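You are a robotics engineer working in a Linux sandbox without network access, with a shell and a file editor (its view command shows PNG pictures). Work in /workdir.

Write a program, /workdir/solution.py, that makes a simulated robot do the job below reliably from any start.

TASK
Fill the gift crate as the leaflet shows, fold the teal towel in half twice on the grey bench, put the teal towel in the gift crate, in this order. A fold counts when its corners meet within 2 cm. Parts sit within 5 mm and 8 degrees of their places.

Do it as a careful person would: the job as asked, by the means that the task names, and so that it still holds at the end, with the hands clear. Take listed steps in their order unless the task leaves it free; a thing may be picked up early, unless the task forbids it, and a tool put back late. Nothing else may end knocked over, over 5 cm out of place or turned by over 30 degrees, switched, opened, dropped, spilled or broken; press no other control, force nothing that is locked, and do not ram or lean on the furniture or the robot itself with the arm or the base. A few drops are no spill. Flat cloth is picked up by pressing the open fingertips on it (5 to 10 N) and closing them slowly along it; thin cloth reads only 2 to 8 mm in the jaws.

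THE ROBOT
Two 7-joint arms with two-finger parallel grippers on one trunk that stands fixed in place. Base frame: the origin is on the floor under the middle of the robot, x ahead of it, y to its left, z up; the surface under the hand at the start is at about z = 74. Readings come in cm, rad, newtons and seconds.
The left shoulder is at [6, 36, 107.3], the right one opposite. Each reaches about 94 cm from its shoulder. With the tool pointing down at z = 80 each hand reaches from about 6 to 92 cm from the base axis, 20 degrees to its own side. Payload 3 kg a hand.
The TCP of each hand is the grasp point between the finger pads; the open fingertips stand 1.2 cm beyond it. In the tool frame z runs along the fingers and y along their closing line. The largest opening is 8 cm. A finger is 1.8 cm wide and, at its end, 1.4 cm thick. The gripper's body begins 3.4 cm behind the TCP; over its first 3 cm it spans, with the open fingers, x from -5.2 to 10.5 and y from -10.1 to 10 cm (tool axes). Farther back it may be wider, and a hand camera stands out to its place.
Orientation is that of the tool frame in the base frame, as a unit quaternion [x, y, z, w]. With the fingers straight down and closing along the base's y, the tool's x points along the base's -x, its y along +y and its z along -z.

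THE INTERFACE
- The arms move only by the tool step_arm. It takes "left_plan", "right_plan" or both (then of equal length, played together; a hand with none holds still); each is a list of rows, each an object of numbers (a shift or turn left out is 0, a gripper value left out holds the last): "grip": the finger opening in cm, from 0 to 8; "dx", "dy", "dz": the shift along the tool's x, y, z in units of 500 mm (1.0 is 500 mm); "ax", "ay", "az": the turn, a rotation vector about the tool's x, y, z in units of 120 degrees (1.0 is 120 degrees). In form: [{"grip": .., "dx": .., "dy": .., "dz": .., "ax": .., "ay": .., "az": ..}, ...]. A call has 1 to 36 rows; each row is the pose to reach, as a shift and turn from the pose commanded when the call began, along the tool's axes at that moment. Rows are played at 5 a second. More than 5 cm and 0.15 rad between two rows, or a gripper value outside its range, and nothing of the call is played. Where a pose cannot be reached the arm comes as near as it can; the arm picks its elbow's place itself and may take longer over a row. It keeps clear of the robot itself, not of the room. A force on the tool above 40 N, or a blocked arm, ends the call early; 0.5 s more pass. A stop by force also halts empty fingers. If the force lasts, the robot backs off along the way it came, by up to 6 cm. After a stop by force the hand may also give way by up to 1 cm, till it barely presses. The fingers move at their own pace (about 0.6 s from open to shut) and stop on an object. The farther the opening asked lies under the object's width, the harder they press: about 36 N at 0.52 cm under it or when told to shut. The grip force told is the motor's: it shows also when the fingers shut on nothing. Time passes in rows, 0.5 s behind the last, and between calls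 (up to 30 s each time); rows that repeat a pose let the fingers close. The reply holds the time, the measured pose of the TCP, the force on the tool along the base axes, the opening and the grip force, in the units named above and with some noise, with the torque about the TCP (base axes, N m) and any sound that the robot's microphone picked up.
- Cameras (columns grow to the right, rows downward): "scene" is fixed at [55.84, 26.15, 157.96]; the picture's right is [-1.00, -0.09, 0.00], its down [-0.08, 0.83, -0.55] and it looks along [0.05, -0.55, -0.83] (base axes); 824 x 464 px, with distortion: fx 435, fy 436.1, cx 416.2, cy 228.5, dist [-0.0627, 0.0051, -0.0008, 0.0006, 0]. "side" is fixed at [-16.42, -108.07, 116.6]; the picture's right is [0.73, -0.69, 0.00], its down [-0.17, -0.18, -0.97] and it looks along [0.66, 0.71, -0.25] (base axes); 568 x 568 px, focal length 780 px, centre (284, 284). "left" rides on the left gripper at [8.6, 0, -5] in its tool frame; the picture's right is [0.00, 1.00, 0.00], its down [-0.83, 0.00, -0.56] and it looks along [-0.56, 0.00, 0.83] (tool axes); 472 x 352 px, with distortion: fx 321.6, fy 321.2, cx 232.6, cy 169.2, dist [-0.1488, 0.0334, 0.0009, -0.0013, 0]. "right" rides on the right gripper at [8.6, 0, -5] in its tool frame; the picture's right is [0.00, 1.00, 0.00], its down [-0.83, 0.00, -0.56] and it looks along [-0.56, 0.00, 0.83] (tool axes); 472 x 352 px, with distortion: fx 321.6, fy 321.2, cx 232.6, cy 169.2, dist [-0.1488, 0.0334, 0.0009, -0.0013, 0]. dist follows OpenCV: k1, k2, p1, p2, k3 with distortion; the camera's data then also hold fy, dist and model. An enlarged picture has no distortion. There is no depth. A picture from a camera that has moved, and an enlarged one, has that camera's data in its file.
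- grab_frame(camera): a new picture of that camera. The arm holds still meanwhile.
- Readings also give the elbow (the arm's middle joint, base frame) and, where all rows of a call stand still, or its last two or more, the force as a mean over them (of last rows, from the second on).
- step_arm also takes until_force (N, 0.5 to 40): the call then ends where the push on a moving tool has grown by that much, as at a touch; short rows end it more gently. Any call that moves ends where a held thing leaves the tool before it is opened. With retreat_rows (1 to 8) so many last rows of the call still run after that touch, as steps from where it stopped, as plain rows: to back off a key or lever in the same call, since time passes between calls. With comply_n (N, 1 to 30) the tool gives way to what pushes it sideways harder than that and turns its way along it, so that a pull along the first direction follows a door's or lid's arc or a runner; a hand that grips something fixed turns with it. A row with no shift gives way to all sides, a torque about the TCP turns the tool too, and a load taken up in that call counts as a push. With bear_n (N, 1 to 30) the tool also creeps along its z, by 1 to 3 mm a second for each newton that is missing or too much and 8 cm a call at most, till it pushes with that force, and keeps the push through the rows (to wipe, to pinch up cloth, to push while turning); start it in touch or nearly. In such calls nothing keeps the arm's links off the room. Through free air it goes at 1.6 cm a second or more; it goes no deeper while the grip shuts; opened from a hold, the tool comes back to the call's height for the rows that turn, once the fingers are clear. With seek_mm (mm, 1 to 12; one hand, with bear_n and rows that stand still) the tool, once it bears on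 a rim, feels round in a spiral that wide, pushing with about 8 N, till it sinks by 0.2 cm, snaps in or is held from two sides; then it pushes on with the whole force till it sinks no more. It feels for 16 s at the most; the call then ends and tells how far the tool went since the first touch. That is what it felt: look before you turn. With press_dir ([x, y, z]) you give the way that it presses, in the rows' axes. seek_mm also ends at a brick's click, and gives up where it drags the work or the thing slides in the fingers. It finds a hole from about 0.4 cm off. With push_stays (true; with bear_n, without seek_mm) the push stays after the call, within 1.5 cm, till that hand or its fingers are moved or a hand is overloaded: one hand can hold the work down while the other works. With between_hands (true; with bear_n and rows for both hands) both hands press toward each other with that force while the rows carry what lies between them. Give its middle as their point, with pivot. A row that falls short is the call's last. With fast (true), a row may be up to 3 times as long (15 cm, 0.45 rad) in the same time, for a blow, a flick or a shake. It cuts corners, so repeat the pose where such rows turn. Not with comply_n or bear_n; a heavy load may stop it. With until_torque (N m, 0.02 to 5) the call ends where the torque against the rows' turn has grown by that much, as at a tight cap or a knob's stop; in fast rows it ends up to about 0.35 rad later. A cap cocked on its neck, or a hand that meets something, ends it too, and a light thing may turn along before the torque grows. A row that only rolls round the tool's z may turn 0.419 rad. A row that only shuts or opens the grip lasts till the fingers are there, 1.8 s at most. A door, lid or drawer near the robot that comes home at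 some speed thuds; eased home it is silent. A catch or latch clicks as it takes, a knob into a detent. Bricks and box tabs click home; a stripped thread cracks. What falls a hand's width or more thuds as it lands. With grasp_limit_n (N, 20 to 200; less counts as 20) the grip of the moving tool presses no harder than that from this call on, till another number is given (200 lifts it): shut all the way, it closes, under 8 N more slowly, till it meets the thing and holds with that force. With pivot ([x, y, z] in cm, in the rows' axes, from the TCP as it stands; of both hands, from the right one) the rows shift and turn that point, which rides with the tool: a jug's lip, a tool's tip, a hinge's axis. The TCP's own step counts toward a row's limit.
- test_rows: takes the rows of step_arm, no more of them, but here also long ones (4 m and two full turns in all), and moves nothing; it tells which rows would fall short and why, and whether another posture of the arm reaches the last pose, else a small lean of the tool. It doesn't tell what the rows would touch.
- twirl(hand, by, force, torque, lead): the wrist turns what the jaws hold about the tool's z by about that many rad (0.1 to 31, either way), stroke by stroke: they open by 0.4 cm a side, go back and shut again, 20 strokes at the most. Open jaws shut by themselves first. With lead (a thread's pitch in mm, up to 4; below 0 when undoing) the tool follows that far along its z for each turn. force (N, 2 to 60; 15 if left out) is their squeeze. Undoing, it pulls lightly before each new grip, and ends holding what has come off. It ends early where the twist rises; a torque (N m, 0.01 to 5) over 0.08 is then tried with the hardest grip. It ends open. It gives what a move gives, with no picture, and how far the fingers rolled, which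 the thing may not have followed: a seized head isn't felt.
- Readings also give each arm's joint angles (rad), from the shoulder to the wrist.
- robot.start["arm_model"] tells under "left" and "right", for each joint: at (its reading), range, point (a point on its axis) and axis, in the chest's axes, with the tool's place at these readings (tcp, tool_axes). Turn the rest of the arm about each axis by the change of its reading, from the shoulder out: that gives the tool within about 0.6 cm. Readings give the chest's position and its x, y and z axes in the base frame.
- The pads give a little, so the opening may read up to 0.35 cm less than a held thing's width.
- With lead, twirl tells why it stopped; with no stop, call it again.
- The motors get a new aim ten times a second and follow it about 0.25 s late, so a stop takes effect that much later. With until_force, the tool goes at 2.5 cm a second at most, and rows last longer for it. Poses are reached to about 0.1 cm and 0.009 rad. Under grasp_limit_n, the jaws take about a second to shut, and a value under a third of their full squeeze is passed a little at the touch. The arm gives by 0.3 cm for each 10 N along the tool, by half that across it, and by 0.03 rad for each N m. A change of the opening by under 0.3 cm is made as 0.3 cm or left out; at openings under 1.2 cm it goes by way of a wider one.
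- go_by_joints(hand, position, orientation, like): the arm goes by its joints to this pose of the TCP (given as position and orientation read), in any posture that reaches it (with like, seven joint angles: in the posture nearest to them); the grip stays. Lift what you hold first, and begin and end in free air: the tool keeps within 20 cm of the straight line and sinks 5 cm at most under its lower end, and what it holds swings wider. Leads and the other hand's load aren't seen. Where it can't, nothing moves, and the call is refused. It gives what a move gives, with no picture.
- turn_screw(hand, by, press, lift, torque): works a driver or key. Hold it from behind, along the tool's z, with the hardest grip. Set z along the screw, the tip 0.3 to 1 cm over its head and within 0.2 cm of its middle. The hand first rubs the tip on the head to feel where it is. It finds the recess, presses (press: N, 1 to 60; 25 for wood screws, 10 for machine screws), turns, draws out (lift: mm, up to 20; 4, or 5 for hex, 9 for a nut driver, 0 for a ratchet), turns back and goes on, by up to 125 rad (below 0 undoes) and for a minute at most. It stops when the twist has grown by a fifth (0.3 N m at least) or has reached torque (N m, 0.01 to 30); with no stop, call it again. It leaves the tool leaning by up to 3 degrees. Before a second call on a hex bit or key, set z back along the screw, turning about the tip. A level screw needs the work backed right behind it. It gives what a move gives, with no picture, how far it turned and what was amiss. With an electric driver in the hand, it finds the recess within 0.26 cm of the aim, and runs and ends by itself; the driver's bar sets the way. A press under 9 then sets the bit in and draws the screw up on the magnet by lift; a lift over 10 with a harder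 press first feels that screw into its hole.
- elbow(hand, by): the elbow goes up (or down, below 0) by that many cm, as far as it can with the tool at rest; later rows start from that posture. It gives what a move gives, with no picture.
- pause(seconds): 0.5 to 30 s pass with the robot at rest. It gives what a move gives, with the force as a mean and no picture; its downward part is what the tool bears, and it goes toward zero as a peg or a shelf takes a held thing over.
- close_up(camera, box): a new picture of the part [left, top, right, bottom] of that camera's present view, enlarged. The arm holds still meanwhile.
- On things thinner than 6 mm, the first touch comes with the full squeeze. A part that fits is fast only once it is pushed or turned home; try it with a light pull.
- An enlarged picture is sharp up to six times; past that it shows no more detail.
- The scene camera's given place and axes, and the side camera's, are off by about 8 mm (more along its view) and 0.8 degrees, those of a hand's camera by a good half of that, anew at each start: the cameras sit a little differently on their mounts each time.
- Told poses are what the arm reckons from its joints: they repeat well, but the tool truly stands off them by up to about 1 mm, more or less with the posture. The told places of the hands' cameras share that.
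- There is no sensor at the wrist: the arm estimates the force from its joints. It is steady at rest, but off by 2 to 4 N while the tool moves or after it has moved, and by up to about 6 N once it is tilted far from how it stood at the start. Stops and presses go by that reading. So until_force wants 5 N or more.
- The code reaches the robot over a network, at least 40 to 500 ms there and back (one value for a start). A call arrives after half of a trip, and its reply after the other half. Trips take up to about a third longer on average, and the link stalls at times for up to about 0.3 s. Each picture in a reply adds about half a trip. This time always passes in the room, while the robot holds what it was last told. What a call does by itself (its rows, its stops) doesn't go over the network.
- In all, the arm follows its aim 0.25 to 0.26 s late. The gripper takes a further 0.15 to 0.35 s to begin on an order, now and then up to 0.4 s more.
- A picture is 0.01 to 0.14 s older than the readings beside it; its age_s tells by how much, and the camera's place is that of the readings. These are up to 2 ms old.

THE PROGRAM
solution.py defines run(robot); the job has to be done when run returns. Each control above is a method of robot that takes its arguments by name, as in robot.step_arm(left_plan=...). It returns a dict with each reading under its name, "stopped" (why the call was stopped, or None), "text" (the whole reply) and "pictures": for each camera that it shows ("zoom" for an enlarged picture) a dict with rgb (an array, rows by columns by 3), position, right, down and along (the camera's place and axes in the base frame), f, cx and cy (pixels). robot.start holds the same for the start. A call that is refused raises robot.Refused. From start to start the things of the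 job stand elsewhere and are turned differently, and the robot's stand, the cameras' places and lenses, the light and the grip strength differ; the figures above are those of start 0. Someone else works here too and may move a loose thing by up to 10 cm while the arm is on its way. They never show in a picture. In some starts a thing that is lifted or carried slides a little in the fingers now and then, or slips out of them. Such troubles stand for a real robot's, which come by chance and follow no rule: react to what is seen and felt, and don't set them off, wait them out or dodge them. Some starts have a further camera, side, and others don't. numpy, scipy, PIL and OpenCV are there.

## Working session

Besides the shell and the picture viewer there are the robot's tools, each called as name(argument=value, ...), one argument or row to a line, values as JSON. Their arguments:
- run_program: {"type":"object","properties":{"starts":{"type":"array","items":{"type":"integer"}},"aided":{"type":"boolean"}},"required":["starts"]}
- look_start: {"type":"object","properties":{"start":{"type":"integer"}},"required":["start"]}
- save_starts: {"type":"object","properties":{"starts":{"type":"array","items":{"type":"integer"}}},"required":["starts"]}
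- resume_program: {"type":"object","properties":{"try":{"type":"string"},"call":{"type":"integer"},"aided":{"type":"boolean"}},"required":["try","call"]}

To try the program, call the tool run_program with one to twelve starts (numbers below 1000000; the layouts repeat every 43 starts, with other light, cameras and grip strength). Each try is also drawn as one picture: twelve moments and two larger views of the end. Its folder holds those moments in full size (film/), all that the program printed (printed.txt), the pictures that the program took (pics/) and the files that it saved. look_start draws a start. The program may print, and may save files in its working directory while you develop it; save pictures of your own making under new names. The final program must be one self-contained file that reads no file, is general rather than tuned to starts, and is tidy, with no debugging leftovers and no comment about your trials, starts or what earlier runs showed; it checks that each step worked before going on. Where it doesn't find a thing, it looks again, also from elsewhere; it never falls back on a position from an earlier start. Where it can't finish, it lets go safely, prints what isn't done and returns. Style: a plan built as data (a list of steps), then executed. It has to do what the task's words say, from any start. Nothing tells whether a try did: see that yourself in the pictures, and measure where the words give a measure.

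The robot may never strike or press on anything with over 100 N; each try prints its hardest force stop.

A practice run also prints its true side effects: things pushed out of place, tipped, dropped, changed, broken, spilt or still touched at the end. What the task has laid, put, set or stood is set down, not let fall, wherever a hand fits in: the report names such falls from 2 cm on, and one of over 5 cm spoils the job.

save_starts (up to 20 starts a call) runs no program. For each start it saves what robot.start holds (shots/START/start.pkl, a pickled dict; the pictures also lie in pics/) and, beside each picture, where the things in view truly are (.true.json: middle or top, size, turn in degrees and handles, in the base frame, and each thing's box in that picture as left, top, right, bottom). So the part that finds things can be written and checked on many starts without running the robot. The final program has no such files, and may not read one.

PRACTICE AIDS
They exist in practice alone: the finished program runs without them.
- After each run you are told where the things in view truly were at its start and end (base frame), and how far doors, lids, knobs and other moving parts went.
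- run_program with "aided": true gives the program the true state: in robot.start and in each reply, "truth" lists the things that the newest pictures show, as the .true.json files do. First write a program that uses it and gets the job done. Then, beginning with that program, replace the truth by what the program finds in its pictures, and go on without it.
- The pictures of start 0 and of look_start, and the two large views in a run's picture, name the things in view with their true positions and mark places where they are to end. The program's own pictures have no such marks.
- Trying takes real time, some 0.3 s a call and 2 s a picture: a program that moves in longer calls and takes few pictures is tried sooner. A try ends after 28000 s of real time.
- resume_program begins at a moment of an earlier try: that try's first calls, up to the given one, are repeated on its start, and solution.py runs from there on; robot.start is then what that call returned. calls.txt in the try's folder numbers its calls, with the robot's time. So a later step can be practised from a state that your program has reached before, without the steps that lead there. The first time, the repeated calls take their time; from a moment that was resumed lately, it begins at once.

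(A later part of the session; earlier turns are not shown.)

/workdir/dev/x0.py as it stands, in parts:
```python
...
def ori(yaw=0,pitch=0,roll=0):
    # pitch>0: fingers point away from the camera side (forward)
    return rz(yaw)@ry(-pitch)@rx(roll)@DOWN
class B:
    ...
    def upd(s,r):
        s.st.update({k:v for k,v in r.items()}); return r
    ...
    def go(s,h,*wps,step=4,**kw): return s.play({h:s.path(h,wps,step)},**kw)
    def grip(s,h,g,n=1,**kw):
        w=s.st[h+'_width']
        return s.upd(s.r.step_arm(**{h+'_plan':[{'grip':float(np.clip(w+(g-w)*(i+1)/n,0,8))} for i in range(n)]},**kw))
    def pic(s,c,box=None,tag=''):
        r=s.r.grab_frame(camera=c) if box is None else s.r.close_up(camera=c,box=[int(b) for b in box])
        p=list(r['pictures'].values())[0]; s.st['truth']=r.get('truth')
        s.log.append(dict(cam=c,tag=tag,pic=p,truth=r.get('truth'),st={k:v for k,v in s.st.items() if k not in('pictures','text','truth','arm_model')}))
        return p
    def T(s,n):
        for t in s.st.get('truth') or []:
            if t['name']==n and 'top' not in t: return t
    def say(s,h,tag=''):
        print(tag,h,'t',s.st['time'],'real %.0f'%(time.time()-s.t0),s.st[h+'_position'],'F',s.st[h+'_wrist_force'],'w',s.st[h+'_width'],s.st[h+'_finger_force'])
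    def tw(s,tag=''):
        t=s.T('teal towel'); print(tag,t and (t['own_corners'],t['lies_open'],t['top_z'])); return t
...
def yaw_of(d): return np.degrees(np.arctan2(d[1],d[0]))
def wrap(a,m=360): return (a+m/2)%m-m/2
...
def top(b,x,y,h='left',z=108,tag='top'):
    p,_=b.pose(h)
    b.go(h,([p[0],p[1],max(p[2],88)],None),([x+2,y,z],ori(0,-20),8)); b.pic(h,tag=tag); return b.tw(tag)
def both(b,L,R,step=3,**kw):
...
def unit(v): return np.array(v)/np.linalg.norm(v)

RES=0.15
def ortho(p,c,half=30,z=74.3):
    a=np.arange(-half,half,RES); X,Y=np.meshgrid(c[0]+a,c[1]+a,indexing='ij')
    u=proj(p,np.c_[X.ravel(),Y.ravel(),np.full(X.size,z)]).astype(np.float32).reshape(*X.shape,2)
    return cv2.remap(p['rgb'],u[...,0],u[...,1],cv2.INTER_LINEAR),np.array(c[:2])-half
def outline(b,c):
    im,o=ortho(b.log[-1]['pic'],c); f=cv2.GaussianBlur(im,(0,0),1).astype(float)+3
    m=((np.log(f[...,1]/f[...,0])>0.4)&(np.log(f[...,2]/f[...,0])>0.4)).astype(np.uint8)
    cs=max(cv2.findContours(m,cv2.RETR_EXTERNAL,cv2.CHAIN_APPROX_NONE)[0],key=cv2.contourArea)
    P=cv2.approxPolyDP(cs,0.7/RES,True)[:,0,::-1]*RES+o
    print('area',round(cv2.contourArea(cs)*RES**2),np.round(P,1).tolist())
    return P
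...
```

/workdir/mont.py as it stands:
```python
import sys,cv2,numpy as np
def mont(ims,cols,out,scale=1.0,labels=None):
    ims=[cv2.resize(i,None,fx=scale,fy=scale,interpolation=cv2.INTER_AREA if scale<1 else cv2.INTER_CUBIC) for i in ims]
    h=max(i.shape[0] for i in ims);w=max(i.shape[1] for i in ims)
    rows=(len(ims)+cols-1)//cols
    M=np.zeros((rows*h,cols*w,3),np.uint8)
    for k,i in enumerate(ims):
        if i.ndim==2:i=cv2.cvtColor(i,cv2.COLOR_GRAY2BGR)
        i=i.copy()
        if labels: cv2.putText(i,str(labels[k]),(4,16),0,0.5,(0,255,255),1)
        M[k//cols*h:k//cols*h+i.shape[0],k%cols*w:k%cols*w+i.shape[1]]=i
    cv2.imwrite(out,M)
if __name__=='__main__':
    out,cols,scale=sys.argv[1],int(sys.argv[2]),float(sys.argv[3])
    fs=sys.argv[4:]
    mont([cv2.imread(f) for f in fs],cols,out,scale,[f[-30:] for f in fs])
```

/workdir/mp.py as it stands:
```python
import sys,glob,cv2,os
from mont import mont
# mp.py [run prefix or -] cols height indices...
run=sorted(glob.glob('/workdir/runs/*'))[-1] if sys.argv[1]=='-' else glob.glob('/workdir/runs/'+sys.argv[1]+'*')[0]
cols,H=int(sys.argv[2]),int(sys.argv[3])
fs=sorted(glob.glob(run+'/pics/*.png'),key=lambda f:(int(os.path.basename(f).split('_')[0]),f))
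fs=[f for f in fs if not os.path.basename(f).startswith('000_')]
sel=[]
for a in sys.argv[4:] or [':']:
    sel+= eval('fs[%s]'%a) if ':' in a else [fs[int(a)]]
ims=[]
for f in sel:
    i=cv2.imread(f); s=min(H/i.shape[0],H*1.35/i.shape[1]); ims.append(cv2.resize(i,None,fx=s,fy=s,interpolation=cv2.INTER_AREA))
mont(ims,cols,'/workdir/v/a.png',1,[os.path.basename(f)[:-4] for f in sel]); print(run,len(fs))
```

View /workdir/v/a.png

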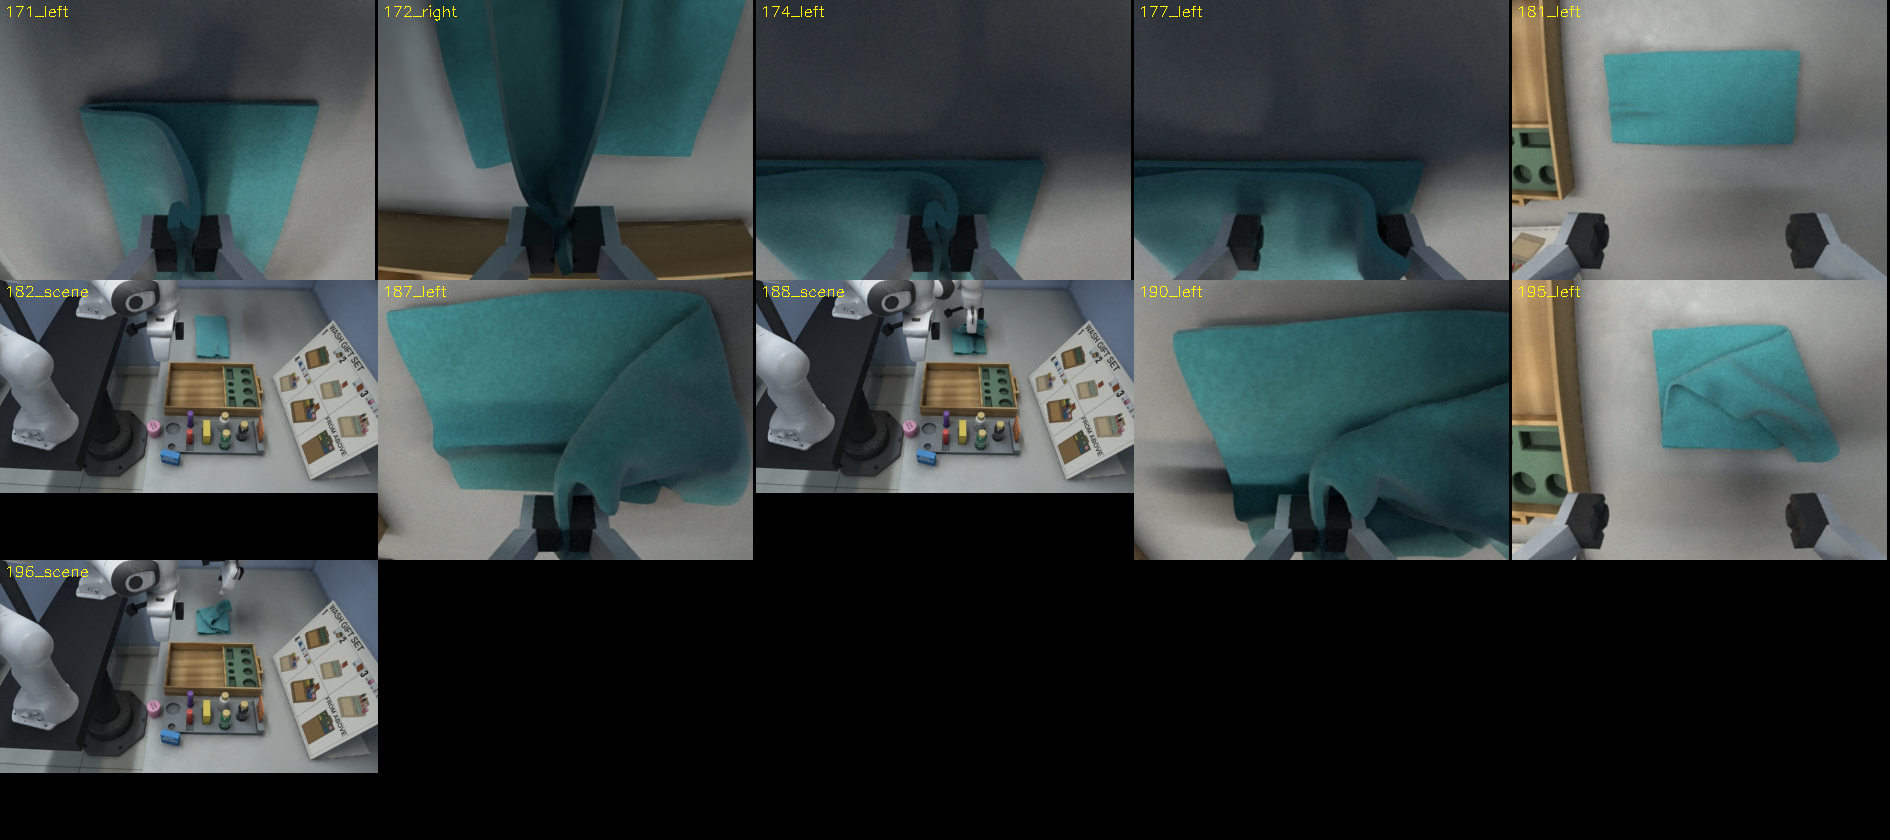

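```bash
cd /workdir
sed -n '143,152p' runs/015*/calls.txt
cat > dev/e12.py <<'E'
def run(robot):
    b=B(robot); x0=39; yc=13
    for roll,op,ins in ((8,5,2.0),(12,5,2.0),(12,6,2.5),(16,5,2.0),(10,4,1.5)):
        t=top(b,x0+22,yc,z=106,tag='t'); C=np.array(t['own_corners'])[:,:2]
        ax=unit(C[2]-C[3]); n=np.array([ax[1],-ax[0]]); depth=13.4
        g=(C[1]+C[2])/2-n*depth/2-ax*ins; o=ori(yaw_of(n),0,-roll)
        b.go('left',([*g,86],o,op),([*g,77.5],o),([*g,76.5],o))
        b.upd(robot.step_arm(left_plan=[{'grip':op}]*3+[{'grip':op-op*j/8} for j in range(1,9)]+[{'grip':0}]*2,bear_n=9)); b.say('left',(roll,op,ins)); b.pic('left')
        b.go('left',([*g,81],ori(yaw_of(n))),step=2); b.pic('left'); b.tw('up'); b.say('left')
        b.go('left',([*g,76.8],None),step=2); b.grip('left',6,4)
    top(b,x0+22,yc,z=106,tag='t')
E
cat dev/x0.py dev/e12.py > solution.py
```

```text
143 305.8 s step_arm
144 309.1 s step_arm
145 309.2 s grab_frame
146 309.3 s grab_frame
147 312.1 s step_arm
148 320.6 s step_arm
149 320.6 s grab_frame
150 323.8 s step_arm
151 323.9 s grab_frame
152 323.9 s grab_frame
```

resume_program(
  try="015_start11",
  call=146,
  aided=true,
)

```text
start 11: the program ran to its end; ended at 390 s after 47 calls; force stops 0; side effects: none; picture: runs/016_start11/film.png
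truly, at the start (base frame, cm): gift crate middle [60.1, -19.5, 76.5], turned -90.0 degrees; small shampoo bottle middle [62.9, -42.7, 78.8], turned -90.0 degrees; small body wash bottle middle [68.6, -39.5, 78.8], turned -90.0 degrees; small lotion bottle middle [62.9, -36.3, 78.8], turned -90.0 degrees; hand cream jar middle [40.1, -37.6, 76.2], turned -62.0 degrees; guest soap carton middle [57.2, -39.5, 77.5], turned -90.0 degrees; lip balm middle [52.0, -41.2, 77.7], turned 98.0 degrees; scent roller middle [52.0, -35.3, 78.4], turned -90.0 degrees; nail brush carton middle [46.3, -47.9, 76.6], turned -13.0 degrees; gift card middle [73.9, -39.5, 78.9], turned -90.0 degrees; teal towel middle [59.9, 5.2, 76.1], its own corners [[54.9, -0.2, 75.9], [56.9, 8.3, 74.2], [52.3, 4.7, 74.3], [72.3, -1.6, 74.4]], 24% lying open; grey bench top [78.5, -33.5, 74.0], turned -90.0 degrees; gift crate top [53.6, -19.5, 74.6], turned -90.0 degrees; toiletries holder middle [59.1, -39.5, 75.7], turned -90.0 degrees
truly, at the end (base frame, cm): gift crate middle [60.1, -19.5, 76.5], turned -90.0 degrees; small shampoo bottle middle [62.9, -42.7, 78.8], turned -90.0 degrees; small body wash bottle middle [68.6, -39.5, 78.8], turned -90.0 degrees; small lotion bottle middle [62.9, -36.3, 78.8], turned -90.0 degrees; hand cream jar middle [40.1, -37.6, 76.2], turned -62.0 degrees; guest soap carton middle [57.2, -39.5, 77.5], turned -90.0 degrees; lip balm middle [52.0, -41.2, 77.7], turned 98.0 degrees; scent roller middle [52.0, -35.3, 78.4], turned -90.0 degrees; nail brush carton middle [46.3, -47.9, 76.6], turned -13.0 degrees; gift card middle [73.9, -39.5, 78.9], turned -90.0 degrees; teal towel middle [60.1, 28.8, 74.6], its own corners [[67.8, 14.9, 74.9], [65.9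, 43.8, 74.9], [65.9, 43.9, 74.4], [68.2, 14.7, 74.3]], 51% lying open; grey bench top [78.5, -33.5, 74.0], turned -90.0 degrees; gift crate top [53.6, -19.5, 74.6], turned -90.0 degrees; toiletries holder middle [59.1, -39.5, 75.7], turned -90.0 degrees
t ([[67.2, -0.5, 74.9], [67.5, 28.9, 74.7], [67.0, 29.1, 74.3], [67.6, -0.8, 74.3]], 0.5, 76.2)
(8, 5, 2.0) left t 317.4 real 11 [60.98, 26.46, 75.72] F [1.5, -4.0, 10.8] w 0.91 31.0
up ([[67.5, 3.2, 74.9], [63.8, 30.5, 79.6], [64.8, 28.6, 78.6], [67.9, 2.9, 74.3]], 0.44, 81.1)
 left t 318.6 real 15 [60.44, 26.94, 80.54] F [2.0, -1.2, -0.5] w 0.85 29.5
t ([[67.5, 3.2, 74.9], [66.7, 32.1, 74.8], [66.4, 31.7, 74.3], [67.9, 2.9, 74.3]], 0.5, 76.0)
(12, 5, 2.0) left t 335.4 real 38 [59.96, 29.23, 75.98] F [2.2, -0.4, 9.1] w 0.85 28.4
up ([[67.2, 5.9, 74.9], [65.2, 33.9, 78.9], [64.8, 33.5, 77.5], [67.7, 5.6, 74.3]], 0.46, 80.8)
 left t 336.6 real 42 [59.92, 29.66, 80.71] F [2.0, -1.6, -1.2] w 0.81 26.5
t ([[67.2, 5.8, 74.9], [66.6, 34.9, 74.8], [66.2, 34.8, 74.3], [67.7, 5.5, 74.3]], 0.5, 76.1)
(12, 6, 2.5) left t 349.7 real 60 [59.99, 31.63, 75.88] F [4.1, -3.5, 10.5] w 0.78 23.4
up ([[67.5, 8.5, 74.9], [64.2, 36.4, 78.7], [63.8, 36.3, 77.2], [67.9, 8.2, 74.3]], 0.45, 81.4)
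 left t 350.9 real 64 [59.59, 32.1, 80.51] F [1.2, 0.0, -1.4] w 0.77 22.4
t ([[67.5, 8.5, 74.9], [66.6, 37.5, 74.8], [66.3, 37.5, 74.3], [67.9, 8.2, 74.3]], 0.5, 76.0)
(16, 5, 2.0) left t 368.5 real 89 [59.89, 34.81, 75.82] F [1.4, 0.1, 9.2] w 0.78 10.1
up ([[67.4, 11.5, 74.9], [64.0, 39.5, 78.5], [63.4, 39.3, 76.8], [67.9, 11.2, 74.3]], 0.46, 81.4)
 left t 369.7 real 94 [59.79, 35.24, 80.6] F [2.3, -1.4, 0.0] w 0.64 5.6
t ([[67.4, 11.4, 74.9], [66.5, 40.4, 74.7], [66.0, 40.4, 74.3], [67.9, 11.2, 74.3]], 0.5, 75.9)
(10, 4, 1.5) left t 383.1 real 113 [59.92, 38.16, 75.72] F [0.0, -3.0, 9.6] w 0.97 31.6
up ([[67.8, 14.7, 74.9], [64.5, 42.2, 80.2], [64.1, 42.2, 79.8], [68.3, 14.5, 74.3]], 0.45, 81.7)
 left t 384.5 real 117 [59.53, 38.4, 80.58] F [2.0, -0.5, 1.2] w 0.8 26.0
t ([[67.8, 14.9, 74.9], [65.9, 43.8, 74.9], [65.9, 43.9, 74.4], [68.2, 14.7, 74.3]], 0.51, 75.9)
```

```bash
cd /workdir; python3 mp.py - 5 240 -15::3 -14::3
```

```text
/workdir/runs/016_start11 17
```

View /workdir/v/a.png

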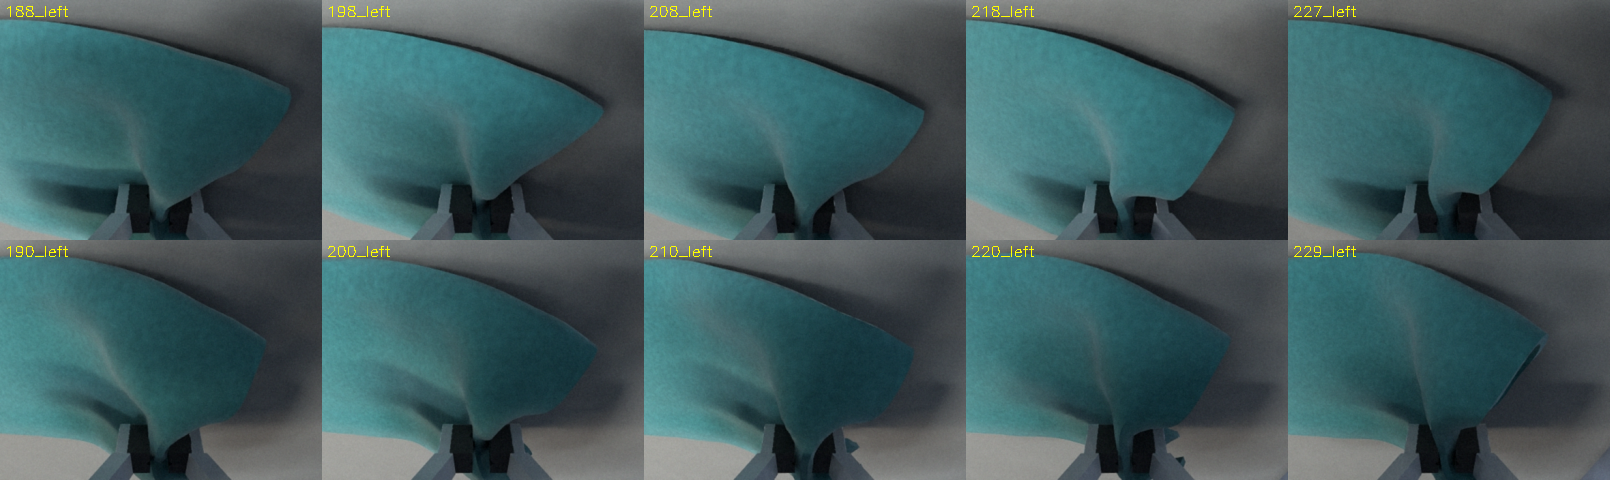

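```bash
cd /workdir
cat > dev/e13.py <<'E'
def run(robot):
    b=B(robot); x0=39; yc=13
    roll,op,ins=9,4.5,1.7
    t=top(b,x0+22,yc,z=106,tag='t'); C=np.array(t['own_corners'])[:,:2]
    ax=unit(C[2]-C[3]); n=np.array([ax[1],-ax[0]]); depth=13.4
    g=(C[1]+C[2])/2-n*(depth/2-1.0)-ax*ins; o=ori(yaw_of(n),0,-roll)
    b.go('left',([*g,86],o,op),([*g,77.5],o),([*g,76.5],o))
    b.upd(robot.step_arm(left_plan=[{'grip':op}]*3+[{'grip':op-op*j/8} for j in range(1,9)]+[{'grip':0}]*2,bear_n=9)); b.say('left',(roll,op,ins)); b.pic('left')
    t=b.tw('pinched2'); C=np.array(t['own_corners'])[:,:2]
    e=(C[0]+C[3])/2-n*(depth/2-1.0)+ax*4.0
    pr=[(0,78),(.15,82.5),(.5,87.5),(.8,84)]
    b.go('left',*[([*(g+(e-g)*s),z],ori(yaw_of(n),0,20*s)) for s,z in pr],step=2); b.pic('left'); t=b.tw('mid2'); b.pic('scene',[380,60,600,200]); b.say('left')
    C=np.array(t['own_corners'])[:,:2];e=(C[0]+C[3])/2-n*(depth/2-1.0)+ax*4.0
    b.go('left',([*(e+ax),80.5],None),([*e,77.8],None),step=1.5); b.pic('left'); b.tw('down'); b.say('left')
    rows=[{'grip':g} for g in (1,2,3,4,5,5)]
    b.upd(robot.step_arm(left_plan=rows)); b.pic('left'); b.go('left',([*e,88],None),step=2)
    t=top(b,x0+22,yc-7,z=96); b.pic('scene',[380,60,600,200]); P=outline(b,[61,10]); C=np.array(t['own_corners'])[:,:2]
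    s=((P-C[3])@ax).max(); print('len',s)
    op=6; g=C[3]+ax*(s-2.5)-n*depth/2; o=ori(yaw_of(n),0,-10)
    b.go('left',([*g,86],o,op),([*g,78.5],o),([*g,77.5],o))
    b.upd(robot.step_arm(left_plan=[{'grip':op}]*3+[{'grip':op-op*j/8} for j in range(1,9)]+[{'grip':0}]*2,bear_n=9)); b.say('left','spine'); b.pic('left'); b.tw()
    o=ori(yaw_of(n))
    b.go('left',([*(g-ax*2),82],o),([*(g-ax*8),96],o),step=2); b.pic('left'); b.pic('side');b.tw('hang'); b.say('left')
    c=np.array([53.6,-19.5]); o=ori(0)
    b.go('left',([*(c+[0,-5]),96],o),step=3); b.tw('hang')
    b.go('left',([*(c+[0,-5]),88],o),([*(c+[0,-2]),83],o),([*(c+[0,2]),79.5],o),([*(c+[0,3.5]),78],o),step=1.5); b.pic('left'); b.tw('in'); b.say('left')
    b.upd(robot.step_arm(left_plan=rows)); b.go('left',([*(c+[0,3.5]),90],None),step=2)
    t=top(b,*c,z=96); b.pic('scene',[340,160,560,300])
E
cat dev/x0.py dev/e13.py > solution.py
```

```text
(no output)
```

resume_program(
  try="015_start11",
  call=146,
  aided=true,
)

```text
start 11: the program ran to its end; ended at 351 s after 30 calls; force stops 0; side effects: none; picture: runs/017_start11/film.png
truly, at the start (base frame, cm): gift crate middle [60.1, -19.5, 76.5], turned -90.0 degrees; small shampoo bottle middle [62.9, -42.7, 78.8], turned -90.0 degrees; small body wash bottle middle [68.6, -39.5, 78.8], turned -90.0 degrees; small lotion bottle middle [62.9, -36.3, 78.8], turned -90.0 degrees; hand cream jar middle [40.1, -37.6, 76.2], turned -62.0 degrees; guest soap carton middle [57.2, -39.5, 77.5], turned -90.0 degrees; lip balm middle [52.0, -41.2, 77.7], turned 98.0 degrees; scent roller middle [52.0, -35.3, 78.4], turned -90.0 degrees; nail brush carton middle [46.3, -47.9, 76.6], turned -13.0 degrees; gift card middle [73.9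, -39.5, 78.9], turned -90.0 degrees; teal towel middle [59.9, 5.2, 76.1], its own corners [[54.9, -0.2, 75.9], [56.9, 8.3, 74.2], [52.3, 4.7, 74.3], [72.3, -1.6, 74.4]], 24% lying open; grey bench top [78.5, -33.5, 74.0], turned -90.0 degrees; gift crate top [53.6, -19.5, 74.6], turned -90.0 degrees; toiletries holder middle [59.1, -39.5, 75.7], turned -90.0 degrees
truly, at the end (base frame, cm): gift crate middle [60.1, -19.5, 76.5], turned -90.0 degrees; small shampoo bottle middle [62.9, -42.7, 78.8], turned -90.0 degrees; small body wash bottle middle [68.6, -39.5, 78.8], turned -90.0 degrees; small lotion bottle middle [62.9, -36.3, 78.8], turned -90.0 degrees; hand cream jar middle [40.1, -37.6, 76.2], turned -62.0 degrees; guest soap carton middle [57.2, -39.5, 77.5], turned -90.0 degrees; lip balm middle [52.0, -41.2, 77.7], turned 98.0 degrees; scent roller middle [52.0, -35.3, 78.4], turned -90.0 degrees; nail brush carton middle [46.3, -47.9, 76.6], turned -13.0 degrees; gift card middle [73.9, -39.5, 78.9], turned -90.0 degrees; teal towel middle [55.1, -20.0, 76.4], its own corners [[63.6, -15.2, 75.7], [63.4, -18.9, 74.9], [63.5, -21.0, 75.4], [63.5, -13.9, 75.0]], 25% lying open; grey bench top [78.5, -33.5, 74.0], turned -90.0 degrees; gift crate top [53.6, -19.5, 74.6], turned -90.0 degrees; toiletries holder middle [59.1, -39.5, 75.7], turned -90.0 degrees; gift set leaflet middle [95.5, -31.5, 87.3], turned -84.0 degrees
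t ([[67.2, -0.5, 74.9], [67.5, 28.9, 74.7], [67.0, 29.1, 74.3], [67.6, -0.8, 74.3]], 0.5, 76.2)
(9, 4.5, 1.7) left t 317.9 real 11 [61.99, 26.83, 75.88] F [1.7, -1.8, 10.4] w 0.98 30.7
pinched2 ([[67.6, 0.9, 74.9], [66.5, 29.6, 76.2], [65.8, 29.4, 75.6], [68.1, 0.6, 74.3]], 0.48, 77.0)
mid2 ([[68.0, 2.4, 74.9], [66.4, 11.9, 84.1], [65.8, 11.9, 83.3], [68.5, 2.1, 74.3]], 0.27, 84.8)
 left t 321.3 real 21 [61.89, 9.19, 83.35] F [1.3, -2.6, -0.1] w 0.78 24.7
down ([[68.0, 2.4, 74.9], [67.1, 8.7, 78.8], [66.6, 8.7, 77.8], [68.5, 2.1, 74.3]], 0.26, 79.9)
 left t 323.0 real 24 [62.53, 6.13, 77.86] F [-0.1, -0.6, 1.6] w 0.78 24.8
top ([[68.2, 2.5, 74.9], [68.2, 1.5, 75.8], [68.0, 3.3, 76.3], [68.5, 2.2, 74.3]], 0.26, 77.6)
area 248 [[54.8, 17.4], [54.0, 16.3], [54.2, 7.9], [56.4, 8.3], [57.6, 7.4], [55.6, 7.4], [54.6, 6.1], [54.8, 1.8], [57.0, 1.0], [68.6, 1.9], [68.6, 19.8]]
len 17.543458121690072
spine left t 335.6 real 46 [61.61, 16.81, 76.45] F [1.4, -0.2, 10.0] w 0.84 23.3
 ([[68.5, 4.0, 74.9], [68.4, 3.1, 76.0], [68.6, 5.8, 76.3], [68.8, 3.7, 74.3]], 0.26, 78.0)
hang ([[69.8, 10.7, 81.1], [69.8, 8.1, 81.1], [70.8, 6.9, 85.8], [69.6, 11.5, 80.4]], 0.11, 96.3)
 left t 338.4 real 54 [61.65, 9.02, 95.53] F [0.4, 0.2, -1.3] w 0.7 19.1
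  !! ['left hand out of reach, approached as far as the arm can: row 10 (row 10: the arm would meet the other arm; short by 1.0 cm and 0.0 rad)']
hang ([[63.7, -16.7, 81.1], [63.5, -19.6, 81.2], [64.5, -20.6, 85.9], [63.5, -15.9, 80.5]], 0.09, 96.3)
  !! ['left hand out of reach, approached as far as the arm can: row 1 (row 1: the arm would meet the other arm; short by 1.5 cm and 0.0 rad)']
in ([[63.6, -17.0, 81.1], [63.3, -19.5, 81.1], [64.3, -20.9, 85.8], [63.3, -16.5, 80.4]], 0.11, 96.3)
 left t 344.0 real 63 [55.42, -17.87, 95.65] F [4.8, 2.0, -4.2] w 0.69 18.8
  !! ['left hand out of reach, approached as far as the arm can: row 2 (row 2: the arm would meet the other arm; short by 1.6 cm and 0.0 rad)']
top ([[63.6, -15.2, 75.7], [63.4, -18.9, 74.9], [63.5, -21.0, 75.4], [63.5, -13.9, 75.0]], 0.25, 78.4)
```

```bash
cd /workdir; python3 mp.py - 6 240 -12:
```

```text
/workdir/runs/017_start11 15
```

View /workdir/v/a.png

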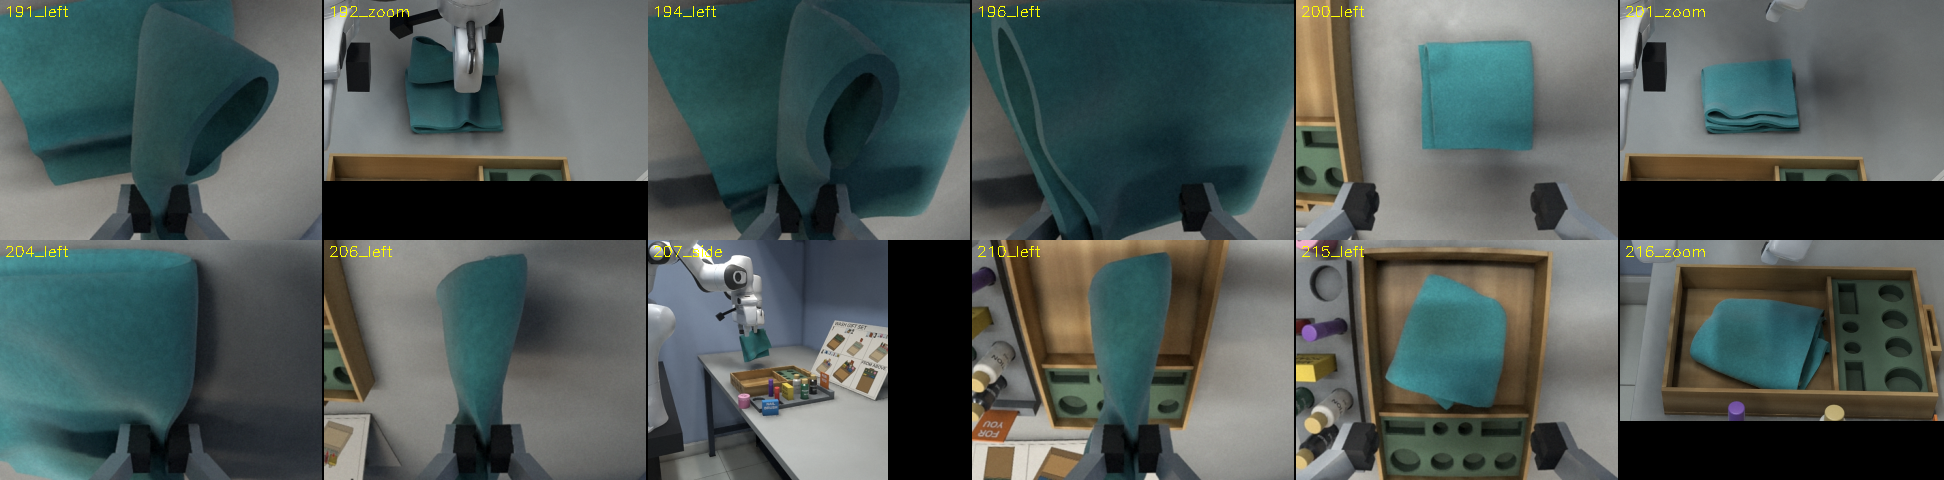

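```bash
cd /workdir
grep -n . runs/017*/calls.txt | sed -n '158,166p'
cat > dev/e14.py <<'E'
def frame(b):
    t=b.T('teal towel'); top(b,t['centre'][0]+3,t['centre'][1],z=96,tag='t'); t=b.T('teal towel'); C=np.array(t['own_corners'])
    im,o=ortho(b.log[-1]['pic'],t['centre'],z=76); f=cv2.GaussianBlur(im,(0,0),1).astype(float)+3
    m=((np.log(f[...,1]/f[...,0])>0.4)&(np.log(f[...,2]/f[...,0])>0.4)).astype(np.uint8)
    cs=max(cv2.findContours(m,cv2.RETR_EXTERNAL,cv2.CHAIN_APPROX_NONE)[0],key=cv2.contourArea)
    Q=cv2.boxPoints(cv2.minAreaRect(cs))[:,::-1]*RES+o
    i=np.argmin(np.linalg.norm(Q-C[3,:2],axis=1)); a,c=Q[(i+1)%4]-Q[i],Q[i-1]-Q[i]
    if a[0]*c[1]-a[1]*c[0]<0: a,c=c,a
    D=C[:,None,:2]-C[None,:,:2]
    print('  rel',np.round((C[:3,:2]-C[3,:2])@np.c_[unit(a),unit(c)],1).tolist(),'z',C[:,2],'max %.1f'%np.linalg.norm(D,axis=2).max(),'size',np.round([np.linalg.norm(a),np.linalg.norm(c)],1))
    return Q[i],a,c   # corner, toward spine, toward first fold
def carry(b,g,out,op,roll,z0,F=9,along=False,dz=0):
    yaw=yaw_of(out)-90; sg=1
    if abs(wrap(yaw))>100: yaw-=180; sg=-1
    yaw=wrap(yaw)
    o=ori(yaw,0,-roll*sg)
    b.go('left',([*g,86],o,op),([*g,z0+1.5],o),([*g,z0],o))
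    b.upd(b.r.step_arm(left_plan=[{'grip':op}]*3+[{'grip':op-op*j/10} for j in range(1,11)]+[{'grip':0}]*2,bear_n=F)); b.say('left'); b.pic('left')
    b.go('left',([*(g-out*2),82],o),([*(g-out*9),96],ori(yaw)),step=2); b.upd(b.r.pause(seconds=1)); b.pic('scene',[400,20,620,160]); b.tw('hang')
    b.go('left',([*(g-out*9),89],None),([*(g-out*6),83],o),([*(g-out*2),79.5],o),([*(g-out),z0+0.5],o),step=1.5)
    b.grip('left',min(8,op+1),7)
def run(robot):
    b=B(robot); b.go('right',([40,-45,105],ori(0))); b.pic('left')
    for v in VAR:
        p,a,c=frame(b); ea,ec=unit(a),unit(c); print(v)
        if v[0]=='spine': carry(b,p+a+c/2-ea*v[1],ea,*v[2:])
        if v[0]=='side': carry(b,p+c+a/2-ec*v[1],ec,*v[2:])
        if v[0]=='open': carry(b,p+a/2+ec*v[1],-ec,*v[2:])
        if v[0]=='end': carry(b,p+c/2+ea*v[1],-ea,*v[2:])
    frame(b)
VAR=[('side',1.5,5,20,76.8),('spine',1.0,6,26,77.2),('spine',2.5,6,10,77.0)]
E
sed -i "s/; b.pic(h,tag=tag); return b.tw(tag)/; b.pic(h,tag=tag); return b.T('teal towel') if tag=='t' else b.tw(tag)/" dev/x0.py
cat dev/x0.py dev/e14.py > solution.py
```

```text
158:158 325.1 s grab_frame
159:159 326.9 s step_arm
160:160 328.5 s step_arm
161:161 328.6 s grab_frame
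162:162 328.6 s close_up
163:163 330.7 s step_arm
164:164 335.6 s step_arm
165:165 335.6 s grab_frame
166:166 338.4 s step_arm
```

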